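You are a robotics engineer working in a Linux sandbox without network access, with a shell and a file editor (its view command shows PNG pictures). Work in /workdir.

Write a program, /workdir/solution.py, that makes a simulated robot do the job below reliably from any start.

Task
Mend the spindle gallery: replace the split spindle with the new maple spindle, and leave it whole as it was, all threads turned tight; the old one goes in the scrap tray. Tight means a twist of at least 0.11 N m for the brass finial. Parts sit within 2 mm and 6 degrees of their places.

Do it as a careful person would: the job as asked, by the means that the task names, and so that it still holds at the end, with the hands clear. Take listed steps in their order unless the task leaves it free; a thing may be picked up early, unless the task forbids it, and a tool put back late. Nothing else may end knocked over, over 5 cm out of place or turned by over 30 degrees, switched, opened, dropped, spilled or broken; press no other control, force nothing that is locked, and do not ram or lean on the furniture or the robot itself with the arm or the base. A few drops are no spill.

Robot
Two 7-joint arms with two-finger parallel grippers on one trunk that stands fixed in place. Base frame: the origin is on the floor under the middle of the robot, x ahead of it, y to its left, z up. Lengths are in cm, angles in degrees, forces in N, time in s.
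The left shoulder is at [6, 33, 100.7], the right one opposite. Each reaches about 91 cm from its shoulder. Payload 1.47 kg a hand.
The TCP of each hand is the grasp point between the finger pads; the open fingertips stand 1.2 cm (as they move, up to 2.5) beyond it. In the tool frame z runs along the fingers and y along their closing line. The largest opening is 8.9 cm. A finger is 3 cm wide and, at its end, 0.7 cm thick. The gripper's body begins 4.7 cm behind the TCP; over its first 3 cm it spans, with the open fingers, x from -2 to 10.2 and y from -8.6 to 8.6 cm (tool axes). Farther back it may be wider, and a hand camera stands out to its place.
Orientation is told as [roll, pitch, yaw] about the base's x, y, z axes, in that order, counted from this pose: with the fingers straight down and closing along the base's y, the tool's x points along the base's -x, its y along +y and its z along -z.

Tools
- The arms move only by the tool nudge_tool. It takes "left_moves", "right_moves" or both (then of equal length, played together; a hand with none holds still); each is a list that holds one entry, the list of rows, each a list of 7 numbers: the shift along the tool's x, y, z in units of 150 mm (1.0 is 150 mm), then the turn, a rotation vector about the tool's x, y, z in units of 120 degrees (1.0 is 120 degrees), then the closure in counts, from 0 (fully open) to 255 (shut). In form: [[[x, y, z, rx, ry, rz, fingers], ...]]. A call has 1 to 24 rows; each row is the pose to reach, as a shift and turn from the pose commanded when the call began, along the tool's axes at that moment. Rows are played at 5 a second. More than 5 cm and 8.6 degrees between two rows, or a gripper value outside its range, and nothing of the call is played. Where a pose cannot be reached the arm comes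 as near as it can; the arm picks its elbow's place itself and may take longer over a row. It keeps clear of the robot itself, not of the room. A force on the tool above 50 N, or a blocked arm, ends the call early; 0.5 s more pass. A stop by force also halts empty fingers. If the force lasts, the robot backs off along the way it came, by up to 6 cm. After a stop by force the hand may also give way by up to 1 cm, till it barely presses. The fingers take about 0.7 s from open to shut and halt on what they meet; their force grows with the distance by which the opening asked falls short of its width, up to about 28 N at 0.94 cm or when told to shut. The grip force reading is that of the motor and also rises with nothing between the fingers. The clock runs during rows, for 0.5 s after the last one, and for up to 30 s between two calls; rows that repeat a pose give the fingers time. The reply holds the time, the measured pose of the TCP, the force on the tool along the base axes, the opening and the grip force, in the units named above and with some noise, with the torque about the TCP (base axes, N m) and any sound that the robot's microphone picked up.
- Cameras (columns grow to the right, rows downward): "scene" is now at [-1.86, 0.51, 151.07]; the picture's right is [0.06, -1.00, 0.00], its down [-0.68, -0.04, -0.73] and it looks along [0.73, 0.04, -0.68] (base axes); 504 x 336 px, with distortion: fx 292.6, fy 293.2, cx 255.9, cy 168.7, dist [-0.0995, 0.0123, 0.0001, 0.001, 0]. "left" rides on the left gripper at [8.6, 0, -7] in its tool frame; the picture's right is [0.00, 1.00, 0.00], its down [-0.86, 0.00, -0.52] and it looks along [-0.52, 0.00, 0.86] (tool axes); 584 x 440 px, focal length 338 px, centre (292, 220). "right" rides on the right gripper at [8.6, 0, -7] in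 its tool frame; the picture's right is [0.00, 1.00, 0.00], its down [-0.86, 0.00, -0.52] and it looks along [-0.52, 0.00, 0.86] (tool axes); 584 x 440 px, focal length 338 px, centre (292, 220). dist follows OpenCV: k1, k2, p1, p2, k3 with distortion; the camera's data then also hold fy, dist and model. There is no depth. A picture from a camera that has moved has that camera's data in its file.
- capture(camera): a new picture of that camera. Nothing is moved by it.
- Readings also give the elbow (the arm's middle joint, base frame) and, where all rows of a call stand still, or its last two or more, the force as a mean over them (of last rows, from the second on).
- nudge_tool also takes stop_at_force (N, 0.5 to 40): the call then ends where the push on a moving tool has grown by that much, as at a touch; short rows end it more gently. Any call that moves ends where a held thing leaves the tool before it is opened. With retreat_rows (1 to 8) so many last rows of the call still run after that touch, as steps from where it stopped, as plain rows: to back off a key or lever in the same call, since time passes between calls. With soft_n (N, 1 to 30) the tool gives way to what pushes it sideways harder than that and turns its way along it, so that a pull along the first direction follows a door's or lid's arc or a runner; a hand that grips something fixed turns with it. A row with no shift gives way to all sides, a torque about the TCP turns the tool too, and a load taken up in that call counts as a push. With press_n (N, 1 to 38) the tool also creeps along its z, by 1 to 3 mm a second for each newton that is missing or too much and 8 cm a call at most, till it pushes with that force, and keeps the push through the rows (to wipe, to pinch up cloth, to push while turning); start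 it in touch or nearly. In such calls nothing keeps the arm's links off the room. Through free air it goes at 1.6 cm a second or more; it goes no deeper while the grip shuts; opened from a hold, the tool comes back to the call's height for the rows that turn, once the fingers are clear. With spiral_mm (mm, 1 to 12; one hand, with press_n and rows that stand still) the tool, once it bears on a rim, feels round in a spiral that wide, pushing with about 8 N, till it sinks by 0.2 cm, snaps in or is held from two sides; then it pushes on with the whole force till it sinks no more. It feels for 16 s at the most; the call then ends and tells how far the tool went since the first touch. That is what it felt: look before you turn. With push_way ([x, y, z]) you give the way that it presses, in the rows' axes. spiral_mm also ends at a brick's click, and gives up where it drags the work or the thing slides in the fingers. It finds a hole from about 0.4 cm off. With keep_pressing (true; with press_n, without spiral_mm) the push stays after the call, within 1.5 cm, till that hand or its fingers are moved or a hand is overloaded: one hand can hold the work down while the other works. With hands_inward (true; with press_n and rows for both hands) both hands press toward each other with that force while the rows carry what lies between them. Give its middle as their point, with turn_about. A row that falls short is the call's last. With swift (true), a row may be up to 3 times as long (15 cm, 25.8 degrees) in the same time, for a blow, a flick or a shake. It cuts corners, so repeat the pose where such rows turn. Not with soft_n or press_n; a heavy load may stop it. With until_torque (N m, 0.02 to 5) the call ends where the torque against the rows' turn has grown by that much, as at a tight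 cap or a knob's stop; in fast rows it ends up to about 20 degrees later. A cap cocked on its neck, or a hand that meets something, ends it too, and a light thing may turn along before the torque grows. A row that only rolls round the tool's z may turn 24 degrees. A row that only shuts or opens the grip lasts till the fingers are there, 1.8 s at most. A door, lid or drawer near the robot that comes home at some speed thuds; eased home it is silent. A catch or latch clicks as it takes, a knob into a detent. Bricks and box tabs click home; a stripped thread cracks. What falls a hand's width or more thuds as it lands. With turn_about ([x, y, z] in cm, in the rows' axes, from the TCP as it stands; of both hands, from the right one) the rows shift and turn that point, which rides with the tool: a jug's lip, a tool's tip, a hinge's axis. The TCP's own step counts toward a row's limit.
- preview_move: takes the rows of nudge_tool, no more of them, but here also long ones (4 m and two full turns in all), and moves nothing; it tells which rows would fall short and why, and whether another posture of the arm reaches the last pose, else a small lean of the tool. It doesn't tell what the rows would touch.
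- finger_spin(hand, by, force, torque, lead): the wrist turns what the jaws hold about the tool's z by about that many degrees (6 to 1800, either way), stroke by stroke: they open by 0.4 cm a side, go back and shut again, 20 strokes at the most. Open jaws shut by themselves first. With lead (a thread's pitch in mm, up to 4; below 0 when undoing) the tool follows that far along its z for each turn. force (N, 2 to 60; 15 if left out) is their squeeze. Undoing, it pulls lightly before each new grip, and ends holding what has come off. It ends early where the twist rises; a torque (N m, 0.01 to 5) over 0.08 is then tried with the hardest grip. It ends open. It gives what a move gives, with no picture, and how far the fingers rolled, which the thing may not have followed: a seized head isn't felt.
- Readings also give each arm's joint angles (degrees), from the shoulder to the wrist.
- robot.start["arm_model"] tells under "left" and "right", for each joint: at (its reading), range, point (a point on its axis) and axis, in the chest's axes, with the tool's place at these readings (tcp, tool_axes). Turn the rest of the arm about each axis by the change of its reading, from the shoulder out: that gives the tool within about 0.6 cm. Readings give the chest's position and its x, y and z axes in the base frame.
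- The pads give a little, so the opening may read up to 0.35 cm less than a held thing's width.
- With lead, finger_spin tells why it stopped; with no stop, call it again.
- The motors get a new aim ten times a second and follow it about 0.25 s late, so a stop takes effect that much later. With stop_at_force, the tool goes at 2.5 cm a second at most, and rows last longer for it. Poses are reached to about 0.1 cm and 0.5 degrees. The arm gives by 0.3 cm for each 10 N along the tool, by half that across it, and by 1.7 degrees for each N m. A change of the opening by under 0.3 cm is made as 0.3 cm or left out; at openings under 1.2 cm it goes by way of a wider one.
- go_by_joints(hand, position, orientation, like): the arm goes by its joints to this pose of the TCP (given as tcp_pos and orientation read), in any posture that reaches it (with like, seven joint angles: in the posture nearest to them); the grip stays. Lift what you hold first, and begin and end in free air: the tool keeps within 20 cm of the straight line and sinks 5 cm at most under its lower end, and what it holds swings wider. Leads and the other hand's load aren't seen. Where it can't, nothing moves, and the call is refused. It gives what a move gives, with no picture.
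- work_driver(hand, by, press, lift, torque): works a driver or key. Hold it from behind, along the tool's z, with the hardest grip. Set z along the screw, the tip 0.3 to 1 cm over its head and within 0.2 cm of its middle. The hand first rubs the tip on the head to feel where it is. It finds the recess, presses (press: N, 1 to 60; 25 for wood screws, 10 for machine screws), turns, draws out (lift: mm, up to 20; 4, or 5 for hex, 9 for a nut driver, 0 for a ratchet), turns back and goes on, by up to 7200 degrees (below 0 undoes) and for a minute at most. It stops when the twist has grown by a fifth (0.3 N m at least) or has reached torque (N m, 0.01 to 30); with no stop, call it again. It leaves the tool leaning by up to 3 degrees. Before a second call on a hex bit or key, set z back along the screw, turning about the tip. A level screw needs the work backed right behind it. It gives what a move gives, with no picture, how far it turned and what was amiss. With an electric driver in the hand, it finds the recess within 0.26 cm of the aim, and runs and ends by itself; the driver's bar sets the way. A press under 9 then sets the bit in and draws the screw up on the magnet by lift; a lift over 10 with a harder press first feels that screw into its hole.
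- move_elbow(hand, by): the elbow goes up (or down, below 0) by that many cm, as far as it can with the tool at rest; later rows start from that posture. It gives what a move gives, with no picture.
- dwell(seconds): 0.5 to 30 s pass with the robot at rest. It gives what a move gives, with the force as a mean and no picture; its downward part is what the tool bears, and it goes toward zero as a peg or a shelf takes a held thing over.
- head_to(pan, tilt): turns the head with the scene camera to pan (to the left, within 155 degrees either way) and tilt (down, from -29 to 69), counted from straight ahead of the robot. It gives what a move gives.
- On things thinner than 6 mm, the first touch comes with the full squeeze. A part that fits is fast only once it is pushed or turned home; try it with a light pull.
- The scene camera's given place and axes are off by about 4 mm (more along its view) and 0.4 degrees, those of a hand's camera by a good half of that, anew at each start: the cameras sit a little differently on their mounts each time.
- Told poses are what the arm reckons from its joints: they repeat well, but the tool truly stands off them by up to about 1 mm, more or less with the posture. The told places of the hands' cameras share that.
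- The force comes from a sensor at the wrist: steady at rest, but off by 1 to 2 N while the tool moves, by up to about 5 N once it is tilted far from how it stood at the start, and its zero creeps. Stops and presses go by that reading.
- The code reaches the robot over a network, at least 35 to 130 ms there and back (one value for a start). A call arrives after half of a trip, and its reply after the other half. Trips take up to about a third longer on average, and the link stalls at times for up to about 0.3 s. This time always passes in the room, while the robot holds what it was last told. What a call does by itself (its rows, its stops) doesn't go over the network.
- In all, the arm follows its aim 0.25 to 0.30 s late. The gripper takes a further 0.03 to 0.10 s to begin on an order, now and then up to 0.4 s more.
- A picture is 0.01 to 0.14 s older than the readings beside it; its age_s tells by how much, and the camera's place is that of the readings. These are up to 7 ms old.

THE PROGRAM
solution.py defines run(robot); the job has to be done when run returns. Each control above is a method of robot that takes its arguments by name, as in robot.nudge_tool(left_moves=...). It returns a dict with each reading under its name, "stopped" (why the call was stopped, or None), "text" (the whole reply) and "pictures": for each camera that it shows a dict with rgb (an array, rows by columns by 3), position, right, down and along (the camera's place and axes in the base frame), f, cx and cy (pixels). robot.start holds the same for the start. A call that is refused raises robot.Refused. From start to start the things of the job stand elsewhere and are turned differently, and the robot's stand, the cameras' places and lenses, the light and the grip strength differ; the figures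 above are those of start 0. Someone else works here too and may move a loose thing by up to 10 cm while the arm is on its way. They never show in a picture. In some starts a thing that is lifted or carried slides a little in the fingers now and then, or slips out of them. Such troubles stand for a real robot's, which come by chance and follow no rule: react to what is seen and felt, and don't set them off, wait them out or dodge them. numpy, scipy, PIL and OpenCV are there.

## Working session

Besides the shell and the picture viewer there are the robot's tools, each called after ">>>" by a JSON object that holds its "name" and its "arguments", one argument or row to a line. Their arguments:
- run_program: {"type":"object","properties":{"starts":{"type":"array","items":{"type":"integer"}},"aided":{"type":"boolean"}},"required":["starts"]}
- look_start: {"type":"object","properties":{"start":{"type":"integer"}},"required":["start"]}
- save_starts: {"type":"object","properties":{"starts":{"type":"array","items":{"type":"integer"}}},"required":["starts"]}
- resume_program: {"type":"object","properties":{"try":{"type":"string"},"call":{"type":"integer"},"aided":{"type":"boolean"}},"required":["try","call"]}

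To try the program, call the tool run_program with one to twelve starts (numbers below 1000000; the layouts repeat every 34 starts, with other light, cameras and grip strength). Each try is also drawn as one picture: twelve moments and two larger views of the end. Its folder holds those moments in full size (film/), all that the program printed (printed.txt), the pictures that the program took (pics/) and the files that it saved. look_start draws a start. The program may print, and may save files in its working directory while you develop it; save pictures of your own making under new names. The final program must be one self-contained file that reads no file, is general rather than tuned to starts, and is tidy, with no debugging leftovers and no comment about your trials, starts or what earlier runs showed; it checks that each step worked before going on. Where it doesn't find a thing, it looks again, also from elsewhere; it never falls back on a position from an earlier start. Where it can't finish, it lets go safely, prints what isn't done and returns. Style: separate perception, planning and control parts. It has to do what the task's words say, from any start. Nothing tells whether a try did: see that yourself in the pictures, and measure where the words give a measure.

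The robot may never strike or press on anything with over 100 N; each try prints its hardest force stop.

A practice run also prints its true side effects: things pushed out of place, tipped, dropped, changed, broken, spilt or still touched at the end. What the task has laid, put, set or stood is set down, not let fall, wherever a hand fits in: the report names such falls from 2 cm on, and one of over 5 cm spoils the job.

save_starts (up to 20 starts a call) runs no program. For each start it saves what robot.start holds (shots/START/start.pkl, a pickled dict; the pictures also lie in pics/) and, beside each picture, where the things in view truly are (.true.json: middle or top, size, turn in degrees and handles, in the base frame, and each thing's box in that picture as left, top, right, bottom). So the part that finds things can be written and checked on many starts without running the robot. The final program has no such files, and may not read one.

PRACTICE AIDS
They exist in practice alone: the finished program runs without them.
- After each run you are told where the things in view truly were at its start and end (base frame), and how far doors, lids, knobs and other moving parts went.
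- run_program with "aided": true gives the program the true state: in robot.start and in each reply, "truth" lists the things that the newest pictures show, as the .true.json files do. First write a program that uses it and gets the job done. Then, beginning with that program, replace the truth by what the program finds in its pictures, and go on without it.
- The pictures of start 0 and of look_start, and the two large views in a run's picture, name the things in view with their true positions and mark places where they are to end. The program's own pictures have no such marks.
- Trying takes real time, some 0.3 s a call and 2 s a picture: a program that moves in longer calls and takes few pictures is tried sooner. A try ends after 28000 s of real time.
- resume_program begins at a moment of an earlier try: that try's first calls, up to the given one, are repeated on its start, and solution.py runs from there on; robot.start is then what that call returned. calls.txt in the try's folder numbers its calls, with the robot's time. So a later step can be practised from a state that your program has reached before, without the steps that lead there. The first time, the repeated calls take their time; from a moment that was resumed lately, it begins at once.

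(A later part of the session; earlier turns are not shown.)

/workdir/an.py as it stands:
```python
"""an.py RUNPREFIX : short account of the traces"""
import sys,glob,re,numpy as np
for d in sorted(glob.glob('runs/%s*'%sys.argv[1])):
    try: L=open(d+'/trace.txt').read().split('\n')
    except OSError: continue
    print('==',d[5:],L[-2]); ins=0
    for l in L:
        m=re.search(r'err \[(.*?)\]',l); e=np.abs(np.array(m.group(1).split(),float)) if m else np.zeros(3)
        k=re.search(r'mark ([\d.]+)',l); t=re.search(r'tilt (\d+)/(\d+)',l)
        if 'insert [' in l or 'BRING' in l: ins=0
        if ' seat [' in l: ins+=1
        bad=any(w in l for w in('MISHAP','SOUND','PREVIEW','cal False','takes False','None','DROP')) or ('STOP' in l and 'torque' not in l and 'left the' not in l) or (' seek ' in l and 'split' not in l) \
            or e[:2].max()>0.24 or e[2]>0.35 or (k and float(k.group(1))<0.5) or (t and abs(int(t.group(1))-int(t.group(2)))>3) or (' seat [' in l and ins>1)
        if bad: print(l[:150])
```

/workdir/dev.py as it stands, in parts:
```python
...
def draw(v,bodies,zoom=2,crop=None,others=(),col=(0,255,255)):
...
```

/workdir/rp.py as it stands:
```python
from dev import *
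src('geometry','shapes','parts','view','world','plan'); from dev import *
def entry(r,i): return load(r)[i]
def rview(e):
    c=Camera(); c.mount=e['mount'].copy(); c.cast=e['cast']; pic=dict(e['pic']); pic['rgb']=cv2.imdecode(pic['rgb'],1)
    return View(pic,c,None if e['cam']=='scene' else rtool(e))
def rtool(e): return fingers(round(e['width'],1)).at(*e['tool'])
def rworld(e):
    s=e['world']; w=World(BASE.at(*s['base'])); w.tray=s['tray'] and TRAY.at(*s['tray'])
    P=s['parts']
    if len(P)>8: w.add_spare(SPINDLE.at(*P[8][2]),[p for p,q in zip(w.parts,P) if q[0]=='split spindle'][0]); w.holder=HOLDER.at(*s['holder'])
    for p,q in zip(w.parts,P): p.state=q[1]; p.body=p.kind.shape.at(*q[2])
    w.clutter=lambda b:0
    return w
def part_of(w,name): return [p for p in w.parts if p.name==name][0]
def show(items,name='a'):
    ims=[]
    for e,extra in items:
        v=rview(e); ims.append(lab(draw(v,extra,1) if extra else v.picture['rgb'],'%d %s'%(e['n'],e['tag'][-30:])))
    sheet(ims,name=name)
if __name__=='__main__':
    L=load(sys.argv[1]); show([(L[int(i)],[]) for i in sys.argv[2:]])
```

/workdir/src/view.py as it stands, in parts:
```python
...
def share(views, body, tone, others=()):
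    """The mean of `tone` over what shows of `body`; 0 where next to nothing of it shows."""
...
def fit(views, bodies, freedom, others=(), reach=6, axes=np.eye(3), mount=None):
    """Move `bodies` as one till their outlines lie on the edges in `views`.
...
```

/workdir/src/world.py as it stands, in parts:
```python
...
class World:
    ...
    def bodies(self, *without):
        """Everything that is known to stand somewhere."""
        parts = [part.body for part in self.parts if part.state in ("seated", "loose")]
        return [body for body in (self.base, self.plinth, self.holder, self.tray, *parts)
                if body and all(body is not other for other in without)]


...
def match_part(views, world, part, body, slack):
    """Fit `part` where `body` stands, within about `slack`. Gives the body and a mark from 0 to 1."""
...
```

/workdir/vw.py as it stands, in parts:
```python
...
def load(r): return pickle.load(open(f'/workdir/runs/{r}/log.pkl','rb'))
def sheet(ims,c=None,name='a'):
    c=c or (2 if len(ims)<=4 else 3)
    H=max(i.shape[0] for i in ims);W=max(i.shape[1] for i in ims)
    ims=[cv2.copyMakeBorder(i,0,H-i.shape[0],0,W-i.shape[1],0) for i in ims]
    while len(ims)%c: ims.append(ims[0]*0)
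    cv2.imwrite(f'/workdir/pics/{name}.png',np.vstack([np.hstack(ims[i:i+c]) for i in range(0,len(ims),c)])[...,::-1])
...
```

>>> {"name": "run_program", "arguments": {
  "starts": [111,112,113,114,115,116,117,118,119,120,121,122],
  "aided": true
}}

```text
start 111: the program ran to its end; ended at 1343 s after 989 calls; force stops 0; side effects: none; picture: runs/033_start111/film.png
truly, at the start (base frame, cm): maple spindle middle [70.0, 19.5, 86.1], turned -90.0 degrees; new maple spindle middle [67.0, 34.5, 85.1], turned -90.0 degrees; maple spindle middle [70.0, 11.0, 86.1], turned -90.0 degrees; maple spindle middle [70.0, 6.7, 86.1], turned -90.0 degrees; maple spindle middle [70.0, 2.5, 86.1], turned -90.0 degrees; gallery rail middle [70.0, 11.0, 90.3], turned -90.0 degrees; brass finial middle [70.0, 23.8, 92.7], turned -90.0 degrees; brass finial middle [70.0, -1.8, 92.7], turned -90.0 degrees; split spindle middle [70.0, 15.2, 86.1], turned -90.0 degrees; scrap tray top [67.0, -13.5, 80.4], turned -90.0 degrees
truly, at the end (base frame, cm): maple spindle middle [70.0, 19.5, 86.1], turned -90.0 degrees; new maple spindle middle [70.0, 15.3, 86.1], turned -90.0 degrees; maple spindle middle [70.0, 11.0, 86.1], turned -90.0 degrees; maple spindle middle [70.0, 6.8, 86.1], turned -90.0 degrees; maple spindle middle [70.0, 2.5, 86.1], turned -89.0 degrees; gallery rail middle [70.0, 11.1, 90.3], turned -90.0 degrees; brass finial middle [69.9, 23.8, 92.7], turned -120.0 degrees; brass finial middle [70.0, -1.8, 92.7], turned -122.0 degrees; split spindle middle [67.4, -14.3, 81.1], turned 90.0 degrees; scrap tray top [67.0, -13.5, 80.4], turned -90.0 degrees
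With the split spindle: the split spindle is not where it was. Trying again.
The gallery is mended, its finials are tight and the split spindle lies in the tray.

start 112: the program ran to its end; ended at 663 s after 381 calls; force stops 0; side effects: none; picture: runs/033_start112/film.png
truly, at the start (base frame, cm): maple spindle middle [65.0, 4.5, 86.1], turned -90.0 degrees; new maple spindle middle [62.0, 19.5, 85.1], turned -90.0 degrees; maple spindle middle [65.0, -4.0, 86.1], turned -90.0 degrees; maple spindle middle [65.0, -8.3, 86.1], turned -90.0 degrees; maple spindle middle [65.0, -12.5, 86.1], turned -90.0 degrees; gallery rail middle [65.0, -4.0, 90.3], turned -90.0 degrees; brass finial middle [65.0, 8.8, 92.7], turned -90.0 degrees; brass finial middle [65.0, -16.8, 92.7], turned -90.0 degrees; split spindle middle [65.0, 0.2, 86.1], turned -90.0 degrees; scrap tray top [62.0, -28.5, 80.4], turned -90.0 degrees; gallery base middle [65.0, -4.0, 86.3], turned -90.0 degrees
truly, at the end (base frame, cm): maple spindle middle [65.0, 4.4, 86.1], turned -90.0 degrees; new maple spindle middle [62.0, 19.5, 85.1], turned -90.0 degrees; maple spindle middle [65.0, -4.1, 86.1], turned -90.0 degrees; maple spindle middle [65.0, -8.3, 86.1], turned -90.0 degrees; maple spindle middle [65.0, -12.6, 86.1], turned -90.0 degrees; gallery rail middle [64.9, -4.0, 90.3], turned -90.0 degrees; brass finial middle [57.8, 17.6, 81.7], turned -100.0 degrees; brass finial middle [53.4, -17.9, 81.7], turned 46.0 degrees; split spindle middle [65.0, 0.2, 86.1], turned -90.0 degrees; scrap tray top [62.0, -28.5, 80.4], turned -90.0 degrees; scrap tray middle [62.0, -28.5, 81.2], turned -90.0 degrees; lid middle [80.5, -30.5, 99.3], turned -110.0 degrees
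With the left finial: stopped in row 9 (left hand): the held thing left the tool. Trying again.
With the left finial: the left finial is not where it was. Trying again.
With the left finial: the left finial is not where it was. Trying again.
With the left finial: the left finial is not where it was. Trying again.
With the left finial: the left finial is not where it was. Trying again.
With the left finial: the left finial is not where it was. Trying again.
With the left finial: the left finial is not where it was. Trying again.
With the left finial: the left finial is not where it was. Trying again.
With the left finial: the left finial is not where it was. Trying again.
With the left finial: the left finial is not where it was. Trying again.
With the left finial: the left finial is not where it was. Trying again.
With the left finial: the left finial is not where it was. Trying again.
With the left finial: the left finial is not where it was. Trying again.
With the left finial: the left finial is not where it was. Trying again.
Stopped: the left finial could not be brought to its place. Not done: take off the finials and the rail; lay the split spindle in the tray; set in the new spindle; put the rail back; screw both finials on tight; check the whole.

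start 113: the program ran to its end; ended at 1019 s after 748 calls; force stops 0; side effects: none; picture: runs/033_start113/film.png
truly, at the start (base frame, cm): maple spindle middle [55.0, 19.5, 86.1], turned -90.0 degrees; new maple spindle middle [52.0, 34.5, 85.1], turned -90.0 degrees; maple spindle middle [55.0, 11.0, 86.1], turned -90.0 degrees; maple spindle middle [55.0, 6.7, 86.1], turned -90.0 degrees; maple spindle middle [55.0, 2.5, 86.1], turned -90.0 degrees; gallery rail middle [55.0, 11.0, 90.3], turned -90.0 degrees; brass finial middle [55.0, 23.8, 92.7], turned -90.0 degrees; brass finial middle [55.0, -1.8, 92.7], turned -90.0 degrees; split spindle middle [55.0, 15.2, 86.1], turned -90.0 degrees; scrap tray top [52.0, -13.5, 80.4], turned -90.0 degrees; lid middle [70.5, -15.5, 99.3], turned -110.0 degrees; gallery base middle [55.0, 11.0, 86.3], turned -90.0 degrees; scrap tray middle [52.0, -13.5, 81.2], turned -90.0 degrees; honey dye bottle middle [70.5, -15.5, 89.9], turned -110.0 degrees
truly, at the end (base frame, cm): maple spindle middle [55.1, 19.5, 86.1], turned -90.0 degrees; new maple spindle middle [55.1, 15.3, 86.1], turned -91.0 degrees; maple spindle middle [55.0, 11.1, 86.1], turned -90.0 degrees; maple spindle middle [55.0, 6.8, 86.1], turned -90.0 degrees; maple spindle middle [55.0, 2.6, 86.1], turned -90.0 degrees; gallery rail middle [55.0, 11.1, 90.3], turned -90.0 degrees; brass finial middle [55.1, 23.8, 92.7], turned -119.0 degrees; brass finial middle [55.0, -1.8, 92.7], turned -119.0 degrees; split spindle middle [51.9, -14.4, 81.1], turned 89.0 degrees; scrap tray top [52.0, -13.5, 80.4], turned -90.0 degrees; lid middle [70.5, -15.5, 99.3], turned -110.0 degrees; scrap tray middle [52.0, -13.5, 81.2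], turned -90.0 degrees; dyed maple slat middle [71.0, 65.5, 82.8], turned -90.0 degrees
With the right finial: the right finial is not where it was. Trying again.
The gallery is mended, its finials are tight and the split spindle lies in the tray.

start 114: the program ran to its end; ended at 1033 s after 776 calls; force stops 0; side effects: none; picture: runs/033_start114/film.png
truly, at the start (base frame, cm): maple spindle middle [65.0, 9.5, 86.1], turned -90.0 degrees; new maple spindle middle [62.0, 24.5, 85.1], turned -90.0 degrees; maple spindle middle [65.0, 1.0, 86.1], turned -90.0 degrees; maple spindle middle [65.0, -3.3, 86.1], turned -90.0 degrees; maple spindle middle [65.0, -7.5, 86.1], turned -90.0 degrees; gallery rail middle [65.0, 1.0, 90.3], turned -90.0 degrees; brass finial middle [65.0, 13.8, 92.7], turned -90.0 degrees; brass finial middle [65.0, -11.8, 92.7], turned -90.0 degrees; split spindle middle [65.0, 5.2, 86.1], turned -90.0 degrees; scrap tray top [62.0, -23.5, 80.4], turned -90.0 degrees; scrap tray middle [62.0, -23.5, 81.2], turned -90.0 degrees
truly, at the end (base frame, cm): maple spindle middle [65.1, 9.6, 86.1], turned -91.0 degrees; new maple spindle middle [65.0, 5.3, 86.1], turned -90.0 degrees; maple spindle middle [65.0, 1.1, 86.1], turned -91.0 degrees; maple spindle middle [65.0, -3.2, 86.1], turned -91.0 degrees; maple spindle middle [65.0, -7.4, 86.1], turned -91.0 degrees; gallery rail middle [65.0, 1.1, 90.3], turned -91.0 degrees; brass finial middle [65.1, 13.9, 92.7], turned -118.0 degrees; brass finial middle [64.9, -11.7, 92.7], turned 106.0 degrees; split spindle middle [62.2, -22.5, 81.0], turned -91.0 degrees; scrap tray top [62.0, -23.5, 80.4], turned -90.0 degrees; scrap tray middle [62.0, -23.5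, 81.2], turned -90.0 degrees; lid middle [80.5, -25.5, 99.3], turned -110.0 degrees
The gallery is mended, its finials are tight and the split spindle lies in the tray.

start 115: the program ran to its end; ended at 1402 s after 1037 calls; force stops 0; side effects: none; picture: runs/033_start115/film.png
truly, at the start (base frame, cm): maple spindle middle [65.0, 19.5, 86.1], turned -90.0 degrees; new maple spindle middle [62.0, 34.5, 85.1], turned -90.0 degrees; maple spindle middle [65.0, 11.0, 86.1], turned -90.0 degrees; maple spindle middle [65.0, 6.7, 86.1], turned -90.0 degrees; maple spindle middle [65.0, 2.5, 86.1], turned -90.0 degrees; gallery rail middle [65.0, 11.0, 90.3], turned -90.0 degrees; brass finial middle [65.0, 23.8, 92.7], turned -90.0 degrees; brass finial middle [65.0, -1.8, 92.7], turned -90.0 degrees; split spindle middle [65.0, 15.2, 86.1], turned -90.0 degrees; scrap tray top [62.0, -13.5, 80.4], turned -90.0 degrees; scrap tray middle [62.0, -13.5, 81.2], turned -90.0 degrees; gallery base middle [65.0, 11.0, 86.3], turned -90.0 degrees
truly, at the end (base frame, cm): maple spindle middle [65.0, 19.6, 86.1], turned -90.0 degrees; new maple spindle middle [65.0, 15.3, 86.1], turned -90.0 degrees; maple spindle middle [65.0, 11.1, 86.1], turned -91.0 degrees; maple spindle middle [65.0, 6.8, 86.1], turned -90.0 degrees; maple spindle middle [64.9, 2.6, 86.1], turned -90.0 degrees; gallery rail middle [64.9, 11.0, 90.3], turned -90.0 degrees; brass finial middle [65.1, 23.9, 92.7], turned -118.0 degrees; brass finial middle [65.0, -1.7, 92.7], turned -10.0 degrees; split spindle middle [62.5, -13.7, 81.1], turned 90.0 degrees; scrap tray top [62.0, -13.5, 80.4], turned -90.0 degrees
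The gallery is mended, its finials are tight and the split spindle lies in the tray.

start 116: the program ran to its end; ended at 1327 s after 917 calls; force stops 0; side effects: none; picture: runs/033_start116/film.png
truly, at the start (base frame, cm): maple spindle middle [70.0, 24.5, 86.1], turned -90.0 degrees; new maple spindle middle [67.0, 39.5, 85.1], turned -90.0 degrees; maple spindle middle [70.0, 16.0, 86.1], turned -90.0 degrees; maple spindle middle [70.0, 11.7, 86.1], turned -90.0 degrees; maple spindle middle [70.0, 7.5, 86.1], turned -90.0 degrees; gallery rail middle [70.0, 16.0, 90.3], turned -90.0 degrees; brass finial middle [70.0, 28.8, 92.7], turned -90.0 degrees; brass finial middle [70.0, 3.2, 92.7], turned -90.0 degrees; split spindle middle [70.0, 20.2, 86.1], turned -90.0 degrees; scrap tray top [67.0, -8.5, 80.4], turned -90.0 degrees; scrap tray middle [67.0, -8.5, 81.2], turned -90.0 degrees; gallery base middle [70.0, 16.0, 86.3], turned -90.0 degrees
truly, at the end (base frame, cm): maple spindle middle [69.9, 24.4, 86.1], turned -90.0 degrees; new maple spindle middle [69.9, 20.2, 86.1], turned -89.0 degrees; maple spindle middle [70.0, 15.9, 86.1], turned -89.0 degrees; maple spindle middle [70.0, 11.7, 86.1], turned -89.0 degrees; maple spindle middle [70.0, 7.4, 86.1], turned -89.0 degrees; gallery rail middle [69.9, 16.0, 90.3], turned -90.0 degrees; brass finial middle [69.9, 28.7, 92.7], turned -126.0 degrees; brass finial middle [70.0, 3.1, 92.7], turned -125.0 degrees; split spindle middle [67.3, -7.8, 81.1], turned -89.0 degrees; scrap tray top [67.0, -8.5, 80.4], turned -90.0 degrees
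The gallery is mended, its finials are tight and the split spindle lies in the tray.

start 117: the program ran to its end; ended at 982 s after 735 calls; force stops 0; side effects: none; picture: runs/033_start117/film.png
truly, at the start (base frame, cm): maple spindle middle [60.0, 14.5, 86.1], turned -90.0 degrees; new maple spindle middle [57.0, 29.5, 85.1], turned -90.0 degrees; maple spindle middle [60.0, 6.0, 86.1], turned -90.0 degrees; maple spindle middle [60.0, 1.7, 86.1], turned -90.0 degrees; maple spindle middle [60.0, -2.5, 86.1], turned -90.0 degrees; gallery rail middle [60.0, 6.0, 90.3], turned -90.0 degrees; brass finial middle [60.0, 18.8, 92.7], turned -90.0 degrees; brass finial middle [60.0, -6.8, 92.7], turned -90.0 degrees; split spindle middle [60.0, 10.2, 86.1], turned -90.0 degrees; scrap tray top [57.0, -18.5, 80.4], turned -90.0 degrees; scrap tray middle [57.0, -18.5, 81.2], turned -90.0 degrees; lid middle [75.5, -20.5, 99.3], turned -110.0 degrees; gallery base middle [60.0, 6.0, 86.3], turned -90.0 degrees
truly, at the end (base frame, cm): maple spindle middle [60.1, 14.4, 86.1], turned -90.0 degrees; new maple spindle middle [60.1, 10.2, 86.1], turned -90.0 degrees; maple spindle middle [60.1, 6.0, 86.1], turned -90.0 degrees; maple spindle middle [60.1, 1.7, 86.1], turned -90.0 degrees; maple spindle middle [60.1, -2.5, 86.1], turned -90.0 degrees; gallery rail middle [60.1, 6.0, 90.3], turned -90.0 degrees; brass finial middle [60.1, 18.8, 92.7], turned -117.0 degrees; brass finial middle [60.1, -6.8, 92.7], turned -150.0 degrees; split spindle middle [57.1, -18.9, 81.1], turned 90.0 degrees; scrap tray top [57.0, -18.5, 80.4], turned -90.0 degrees; scrap tray middle [57.0, -18.5, 81.2], turned -90.0 degrees; lid middle [75.5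, -20.5, 99.3], turned -110.0 degrees
The gallery is mended, its finials are tight and the split spindle lies in the tray.

start 118: the program ran to its end; ended at 1122 s after 787 calls; force stops 0; side effects: none; picture: runs/033_start118/film.png
truly, at the start (base frame, cm): maple spindle middle [60.0, 9.5, 86.1], turned -90.0 degrees; new maple spindle middle [57.0, 24.5, 85.1], turned -90.0 degrees; maple spindle middle [60.0, 1.0, 86.1], turned -90.0 degrees; maple spindle middle [60.0, -3.3, 86.1], turned -90.0 degrees; maple spindle middle [60.0, -7.5, 86.1], turned -90.0 degrees; gallery rail middle [60.0, 1.0, 90.3], turned -90.0 degrees; brass finial middle [60.0, 13.8, 92.7], turned -90.0 degrees; brass finial middle [60.0, -11.8, 92.7], turned -90.0 degrees; split spindle middle [60.0, 5.2, 86.1], turned -90.0 degrees; scrap tray top [57.0, -23.5, 80.4], turned -90.0 degrees; gallery base middle [60.0, 1.0, 86.3], turned -90.0 degrees; sanding block middle [73.5, 11.0, 81.5], turned -82.0 degrees; scrap tray middle [57.0, -23.5, 81.2], turned -90.0 degrees
truly, at the end (base frame, cm): maple spindle middle [60.0, 9.4, 86.1], turned -90.0 degrees; new maple spindle middle [60.0, 5.1, 86.1], turned -91.0 degrees; maple spindle middle [60.0, 0.9, 86.1], turned -90.0 degrees; maple spindle middle [60.0, -3.4, 86.1], turned -90.0 degrees; maple spindle middle [60.0, -7.6, 86.1], turned -90.0 degrees; gallery rail middle [59.9, 0.9, 90.3], turned -90.0 degrees; brass finial middle [60.0, 13.7, 92.7], turned -118.0 degrees; brass finial middle [60.0, -11.9, 92.7], turned -118.0 degrees; split spindle middle [56.9, -23.0, 81.1], turned 91.0 degrees; scrap tray top [57.0, -23.5, 80.4], turned -90.0 degrees; scrap tray middle [57.0, -23.5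, 81.2], turned -90.0 degrees; lid middle [75.5, -25.5, 99.3], turned -110.0 degrees; honey dye bottle middle [75.5, -25.5, 89.9], turned -110.0 degrees
With the rail: stopped in row 1 (left hand): the held thing left the tool. Trying again.
The gallery is mended, its finials are tight and the split spindle lies in the tray.

start 119: the program ran to its end; ended at 1045 s after 740 calls; force stops 0; side effects: none; picture: runs/033_start119/film.png
truly, at the start (base frame, cm): maple spindle middle [65.0, 14.5, 86.1], turned -90.0 degrees; new maple spindle middle [62.0, 29.5, 85.1], turned -90.0 degrees; maple spindle middle [65.0, 6.0, 86.1], turned -90.0 degrees; maple spindle middle [65.0, 1.7, 86.1], turned -90.0 degrees; maple spindle middle [65.0, -2.5, 86.1], turned -90.0 degrees; gallery rail middle [65.0, 6.0, 90.3], turned -90.0 degrees; brass finial middle [65.0, 18.8, 92.7], turned -90.0 degrees; brass finial middle [65.0, -6.8, 92.7], turned -90.0 degrees; split spindle middle [65.0, 10.2, 86.1], turned -90.0 degrees; scrap tray top [62.0, -18.5, 80.4], turned -90.0 degrees; scrap tray middle [62.0, -18.5, 81.2], turned -90.0 degrees; gallery base middle [65.0, 6.0, 86.3], turned -90.0 degrees
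truly, at the end (base frame, cm): maple spindle middle [65.1, 14.6, 86.1], turned -91.0 degrees; new maple spindle middle [65.0, 10.3, 86.1], turned -90.0 degrees; maple spindle middle [65.0, 6.1, 86.1], turned -90.0 degrees; maple spindle middle [65.0, 1.8, 86.1], turned -90.0 degrees; maple spindle middle [65.0, -2.4, 86.1], turned -90.0 degrees; gallery rail middle [65.0, 6.1, 90.3], turned -90.0 degrees; brass finial middle [65.1, 18.9, 92.7], turned -118.0 degrees; brass finial middle [64.9, -6.7, 92.7], turned -119.0 degrees; split spindle middle [62.1, -18.6, 81.1], turned -90.0 degrees; scrap tray top [62.0, -18.5, 80.4], turned -90.0 degrees; scrap tray middle [62.0, -18.5, 81.2], turned -90.0 degrees
The gallery is mended, its finials are tight and the split spindle lies in the tray.

start 120: the program ran to its end; ended at 991 s after 741 calls; force stops 0; side effects: none; picture: runs/033_start120/film.png
truly, at the start (base frame, cm): maple spindle middle [55.0, 19.5, 86.1], turned -90.0 degrees; new maple spindle middle [52.0, 34.5, 85.1], turned -90.0 degrees; maple spindle middle [55.0, 11.0, 86.1], turned -90.0 degrees; maple spindle middle [55.0, 6.7, 86.1], turned -90.0 degrees; maple spindle middle [55.0, 2.5, 86.1], turned -90.0 degrees; gallery rail middle [55.0, 11.0, 90.3], turned -90.0 degrees; brass finial middle [55.0, 23.8, 92.7], turned -90.0 degrees; brass finial middle [55.0, -1.8, 92.7], turned -90.0 degrees; split spindle middle [55.0, 15.2, 86.1], turned -90.0 degrees; scrap tray top [52.0, -13.5, 80.4], turned -90.0 degrees; scrap tray middle [52.0, -13.5, 81.2], turned -90.0 degrees; gallery base middle [55.0, 11.0, 86.3], turned -90.0 degrees; lid middle [70.5, -15.5, 99.3], turned -110.0 degrees
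truly, at the end (base frame, cm): maple spindle middle [55.1, 19.4, 86.1], turned -90.0 degrees; new maple spindle middle [55.1, 15.1, 86.1], turned -90.0 degrees; maple spindle middle [55.1, 10.9, 86.1], turned -90.0 degrees; maple spindle middle [55.1, 6.6, 86.1], turned -90.0 degrees; maple spindle middle [55.1, 2.4, 86.1], turned -90.0 degrees; gallery rail middle [55.1, 10.9, 90.3], turned -90.0 degrees; brass finial middle [55.1, 23.7, 92.7], turned -117.0 degrees; brass finial middle [55.1, -1.9, 92.7], turned -109.0 degrees; split spindle middle [52.1, -12.5, 81.0], turned -92.0 degrees; scrap tray top [52.0, -13.5, 80.4], turned -90.0 degrees; lid middle [70.5, -15.5, 99.3], turned -110.0 degrees; scrap tray middle [52.0, -13.5, 81.2], turned -90.0 degrees; dyed maple slat middle [71.0, 65.5, 82.8], turned -90.0 degrees
The gallery is mended, its finials are tight and the split spindle lies in the tray.

start 121: the program ran to its end; ended at 1056 s after 750 calls; force stops 0; side effects: none; picture: runs/033_start121/film.png
truly, at the start (base frame, cm): maple spindle middle [65.0, 9.5, 86.1], turned -90.0 degrees; new maple spindle middle [62.0, 24.5, 85.1], turned -90.0 degrees; maple spindle middle [65.0, 1.0, 86.1], turned -90.0 degrees; maple spindle middle [65.0, -3.3, 86.1], turned -90.0 degrees; maple spindle middle [65.0, -7.5, 86.1], turned -90.0 degrees; gallery rail middle [65.0, 1.0, 90.3], turned -90.0 degrees; brass finial middle [65.0, 13.8, 92.7], turned -90.0 degrees; brass finial middle [65.0, -11.8, 92.7], turned -90.0 degrees; split spindle middle [65.0, 5.2, 86.1], turned -90.0 degrees; scrap tray top [62.0, -23.5, 80.4], turned -90.0 degrees
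truly, at the end (base frame, cm): maple spindle middle [65.0, 9.4, 86.1], turned -91.0 degrees; new maple spindle middle [65.0, 5.2, 86.1], turned -90.0 degrees; maple spindle middle [65.0, 0.9, 86.1], turned -90.0 degrees; maple spindle middle [65.0, -3.3, 86.1], turned -90.0 degrees; maple spindle middle [64.9, -7.6, 86.1], turned -90.0 degrees; gallery rail middle [65.0, 0.9, 90.3], turned -90.0 degrees; brass finial middle [65.0, 13.7, 92.7], turned -131.0 degrees; brass finial middle [64.9, -11.9, 92.7], turned -117.0 degrees; split spindle middle [62.3, -22.7, 81.1], turned -93.0 degrees; scrap tray top [62.0, -23.5, 80.4], turned -90.0 degrees; scrap tray middle [62.0, -23.5, 81.2], turned -90.0 degrees; lid middle [80.5, -25.5, 99.3], turned -110.0 degrees
The gallery is mended, its finials are tight and the split spindle lies in the tray.

start 122: the program ran to its end; ended at 1390 s after 989 calls; force stops 0; side effects: none; picture: runs/033_start122/film.png
truly, at the start (base frame, cm): maple spindle middle [65.0, 19.5, 86.1], turned -90.0 degrees; new maple spindle middle [62.0, 34.5, 85.1], turned -90.0 degrees; maple spindle middle [65.0, 11.0, 86.1], turned -90.0 degrees; maple spindle middle [65.0, 6.7, 86.1], turned -90.0 degrees; maple spindle middle [65.0, 2.5, 86.1], turned -90.0 degrees; gallery rail middle [65.0, 11.0, 90.3], turned -90.0 degrees; brass finial middle [65.0, 23.8, 92.7], turned -90.0 degrees; brass finial middle [65.0, -1.8, 92.7], turned -90.0 degrees; split spindle middle [65.0, 15.2, 86.1], turned -90.0 degrees; scrap tray top [62.0, -13.5, 80.4], turned -90.0 degrees; gallery base middle [65.0, 11.0, 86.3], turned -90.0 degrees; scrap tray middle [62.0, -13.5, 81.2], turned -90.0 degrees
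truly, at the end (base frame, cm): maple spindle middle [65.1, 19.5, 86.1], turned -89.0 degrees; new maple spindle middle [65.1, 15.3, 86.1], turned -68.0 degrees; maple spindle middle [65.1, 11.0, 86.1], turned -90.0 degrees; maple spindle middle [65.1, 6.8, 86.1], turned -90.0 degrees; maple spindle middle [65.0, 2.5, 86.1], turned -90.0 degrees; gallery rail middle [65.1, 11.1, 90.3], turned -90.0 degrees; brass finial middle [65.1, 23.8, 92.7], turned -118.0 degrees; brass finial middle [65.0, -1.8, 92.7], turned 8.0 degrees; split spindle middle [62.2, -13.8, 81.1], turned 91.0 degrees; scrap tray top [62.0, -13.5, 80.4], turned -90.0 degrees
The gallery is mended, its finials are tight and the split spindle lies in the tray.
```

```bash
cd /workdir; python3 an.py 033 | grep -v "\(hold\|match\) .*tilt [01]/[01]" | cut -c1-130 | awk '/^==/{n=0} n++<9' | head -70; grep -h "mark 0.[0-4]" runs/033_start11[13]/trace.txt | cut -c1-120
```

```text
== 033_start111  989 1343 cpu 21
 553  738   hold left finial [-0.01  0.02  0.11] err [ 0.01  0.25 -0.11] tilt 0/2
 980 1330   match split spindle mark 0.26 moved [-0.13  0.1  -0.  ] err [ 0.    0.34 -0.16] tilt 90/90
 980 1330 MISHAP split spindle the split spindle is not where it was [ 55.44  21.05 105.68] y228 l31.2 8.9
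== 033_start112  381  663 cpu 72
 180  282 SOUND heard: thud
 180  282 MISHAP left finial stopped in row 9 (left hand): the held thing left the tool [55.37 20.03 96.28] y272 l-1.0 0.0
 191  295   seek left finial 14 [57.82 17.49 81.58] err [ 0.02 -0.11 -0.  ] tilt 0/0
 196  310 MISHAP left finial the left finial is not where it was [57.82 17.49 87.17] y210 l0.0 4.25
 206  322   seek left finial 14 [57.8  17.5  81.57] err [-0.   -0.1  -0.01] tilt 0/0
 211  338 MISHAP left finial the left finial is not where it was [57.8  17.5  87.16] y210 l0.0 4.28
 221  350   seek left finial 14 [57.84 17.46 81.58] err [ 0.04 -0.14  0.  ] tilt 0/0
 226  367 MISHAP left finial the left finial is not where it was [57.84 17.46 87.17] y210 l0.0 4.22
== 033_start113  748 1019 cpu 26
 606  794 MISHAP right finial the right finial is not where it was [43.62 -3.07 87.1 ] y90 l0.0 4.24
 616  808   seek right finial 14 [42.2   1.97 81.53] err [-0.   -0.03 -0.05] tilt 0/0
== 033_start114  776 1032 cpu 27
 445  568   seat [64.92  1.18 79.93] 89.88
== 033_start115 1037 1402 cpu 18
== 033_start116  917 1327 cpu 29
 300  495   hold split spindle [-0.    0.13 -0.08] err [ 0.08 -0.27 -0.09] tilt 62/62
 914 1323   match split spindle mark 0.82 moved [ 0.02 -0.03 -0.  ] err [-0.05 -0.26 -0.24] tilt 90/90
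== 033_start117  735  982 cpu 17
== 033_start118  787 1122 cpu 24
 219  349 MISHAP rail stopped in row 1 (left hand): the held thing left the tool [59.96 -1.62 94.65] y90 l25.0 0.0
 230  361   seek rail 14 [59.99  0.75 90.27] err [-0.01 -0.15 -0.03] tilt 0/0
== 033_start119  740 1045 cpu 23
== 033_start120  741  990 cpu 15
 222  330   hold rail [-0.13 -0.01  0.25] err [ 0.15 -0.25 -0.07] tilt 2/2
== 033_start121  750 1056 cpu 21
== 033_start122  989 1390 cpu 33
 337  530   seek split spindle 14 [ 62.36 -13.68  80.49] err [ 0.16  0.12 -0.61] tilt 89/90
 346  543   match new spindle mark 0.64 moved [-0.03  0.01 -0.33] err [-0.15  0.37 -0.41] tilt 3/0
 482  687   seat [65.1  10.99 79.96] 89.87
 502  706   seat [65.09 11.03 79.96] 89.88
 527  731   seat [65.1  11.02 79.96] 89.88
 985 1381   match split spindle mark 0.77 moved [ 0.13 -0.22 -0.  ] err [ 0.29 -0.1  -0.61] tilt 89/90
 980 1330   match split spindle mark 0.26 moved [-0.13  0.1  -0.  ] err [ 0.    0.34 -0.16] tilt 90/90
 606  794   match right finial mark 0.00 moved [0.03 0.07 0.  ] err [ 1.45 -5.   -0.07] tilt 0/0
```

```bash
cd /workdir && grep -A7 "seek left finial" runs/033_start112/trace.txt | head -8 | cut -c1-130; grep -A48 "BRING new spindle" runs/033_start122/trace.txt | head -64 | grep -v " pic " | cut -c1-130; cat > t1.py <<'E'
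from rp import *
ims=[]
L=load('033_start112'); i=[k for k,e in enumerate(L) if 'aim' in e['tag'] and e['n']>190][0]; e=L[i]; v=rview(e); w=rworld(e); p=part_of(w,'left finial')
b,m=match_part([v],w,p,p.body,0.4); print(m,share([v],b,golden,w.bodies(p.body)),fit([v],[p.body],(.4,.4,.03,0,0,3),w.bodies(p.body),9)[1]); ims.append(draw(v,[b,w.spare.body,w.holder],1))
L=load('033_start122'); i=[k for k,e in enumerate(L) if e['n']==346][0]; e=L[i]; v=rview(e); w=rworld(e); p=w.spare
b,m=match_part([v],w,p,p.body,0.4); ims.append(draw(v,[b],2,(146,110,438,330)))
L=load('033_start111'); i=[k for k,e in enumerate(L) if e['n']==980][0]; e=L[i]; v=rview(e); w=rworld(e); p=w.split
ims.append(draw(v,[p.body],1)); ims.append(draw(rview(L[i-1]),[p.body],1))
sheet(ims)
E
python3 t1.py
```

```text
 191  295   seek left finial 14 [57.82 17.49 81.58] err [ 0.02 -0.11 -0.  ] tilt 0/0
 191  295 grasp left finial Bench ('left', '[57.82 17.49 82.8 ] y210 l0.0', np.float64(4.2))
 196  310   pic 17 bring/take/approach/aim
 196  310   match left finial mark 0.00 moved [ 0.02  0.05 -0.  ] err [ 0.04 -0.06 -0.  ] tilt 0/0
 196  310 MISHAP left finial the left finial is not where it was [57.82 17.49 87.17] y210 l0.0 4.25
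 203  320   pic 18 take_apart/bring/find/look_at
 206  322   pic 19 take_apart/bring/find/look_at
 206  322   seek left finial 14 [57.8  17.5  81.57] err [-0.   -0.1  -0.01] tilt 0/0
 337  530 BRING new spindle Seat loose
 337  530 grasp new spindle Seat ('left', '[62.05 34.52 87.64] y270 l0.0', np.float64(3.3))
 342  539   match new spindle mark 0.61 moved [-0.17  0.33 -0.  ] err [-0.12  0.35 -0.09] tilt 0/0
 346  543   match new spindle mark 0.64 moved [-0.03  0.01 -0.33] err [-0.15  0.37 -0.41] tilt 3/0
 355  551   hold new spindle [-0.24 -0.02  0.06] err [-0.15  0.07 -0.46] tilt 0/0
 355  551 insert [65.13 15.35 86.06] [65.15 15.48 88.75] y270 l2.5
 359  557   hold new spindle [ 0.02  0.03 -0.03] err [-0.08  0.19 -0.45] tilt 0/0
 363  563   seat [65.03 11.03 79.96] 89.84
 414  612       [ 0.    0.   -1.8   0.   -1.73  0.18 -0.01  0.    0.16 -0.01]
 414  612       [-0.05  0.   -1.9   0.   -0.85  0.05  0.12 -0.01  0.08 -0.01]
 414  612       [-0.05  0.   -2.3   0.   -0.14 -0.03  1.85 -0.01  0.02  0.01]
 414  612   let go [64.99 15.38 85.58] seated
 417  615   match new spindle mark 0.45 moved [-0.01 -0.01  0.  ] err [-0.07  0.07 -0.04] tilt 0/0
 422  623   match maple spindle mark 0.78 moved [ 0.03  0.12 -0.  ] err [-0.06  0.15 -0.04] tilt 0/0
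 422  623   match maple spindle mark 0.72 moved [0.05 0.07 0.  ] err [-0.03  0.06 -0.04] tilt 0/0
 422  623   match maple spindle mark 0.68 moved [0.03 0.01 0.  ] err [-0.04  0.05 -0.04] tilt 0/0
 422  623   match new spindle mark 0.76 moved [ 0.08 -0.03  0.  ] err [ 0.02  0.05 -0.04] tilt 0/0
 422  623   match maple spindle mark 0.72 moved [ 0.06 -0.02 -0.  ] err [ 0.01  0.01 -0.04] tilt 0/0
 422  623 BRING maple spindle Seat seated
 422  623 BRING maple spindle Seat seated
 422  623 BRING maple spindle Seat seated
 422  623 BRING new spindle Seat seated
 422  623 BRING maple spindle Seat seated
 422  623 BRING rail Seat loose
 422  623 grasp rail Seat ('left', '[53.61 14.75 83.02] y90 l25.0', np.float64(4.6))
 427  636   match rail mark 0.91 moved [-0.02 -0.09 -0.01] err [-0.01 -0.19 -0.08] tilt 0/0
 431  640   match rail mark 0.91 moved [-0.04 -0.01 -0.  ] err [-0.05 -0.2  -0.08] tilt 0/0
 446  652   hold rail [0.04 0.01 0.03] err [-0.09 -0.17 -0.05] tilt 1/0
 446  652 insert [65.03 11.03 90.26] [65.03  8.65 92.68] y90 l25.6
 450  657   hold rail [-0.04  0.01 -0.04] err [-0.09 -0.13 -0.02] tilt 0/0
 450  657   seat [65.08 11.02 79.96] 89.88
 475  683       [ 0.    0.   -0.9   0.    0.2  -0.79  1.41  0.16  0.05 -0.03]
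 482  687   hold rail [ 0.05  0.02 -0.03] err [-0.06 -0.14  0.04] tilt 0/1
 482  687   seat [65.1  10.99 79.96] 89.87
 496  702       [ 0.    0.   -0.3   0.    0.31 -1.03  1.34  0.15  0.07 -0.06]
 496  702       [ 0.    0.   -0.4   0.    0.3  -1.13  1.9   0.26  0.01 -0.05]
 502  706   hold rail [-0.13 -0.01  0.23] err [-0.07 -0.13  0.08] tilt 1/2
 502  706   seat [65.09 11.03 79.96] 89.88
 520  727       [ 0.    0.   -0.7   0.    0.14 -0.2   1.65  0.19 -0.02 -0.01]
 527  731   hold rail [ 0.01 -0.02  0.03] err [-0.09 -0.15  0.08] tilt 0/1
 527  731   seat [65.1  11.02 79.96] 89.88
 597  801       [ 0.    0.   -0.8   0.    0.01 -0.97  0.97  0.12 -0.07  0.01]
 597  801       [ 0.    0.   -0.9   0.    0.27 -2.47  1.98  0.24 -0.05 -0.03]
 597  801       [ 0.01 -0.05 -0.9   0.    0.29 -1.25  1.49  0.17  0.   -0.03]
 597  801       [ 0.02 -0.1  -2.5   0.   -0.1  -0.83  0.01 -0.03 -0.03  0.02]
 597  801       [ 0.02 -0.1  -3.1   0.    0.02 -0.61  1.59  0.21 -0.01  0.  ]
 597  801   let go [65.03 10.97 90.36] seated
 600  803   match rail mark 0.59 moved [-0.06 -0.    0.  ] err [ 0.04 -0.19 -0.04] tilt 0/0
 600  803 BRING left finial Seat loose
0.0 0.0 0.758464702012761
```

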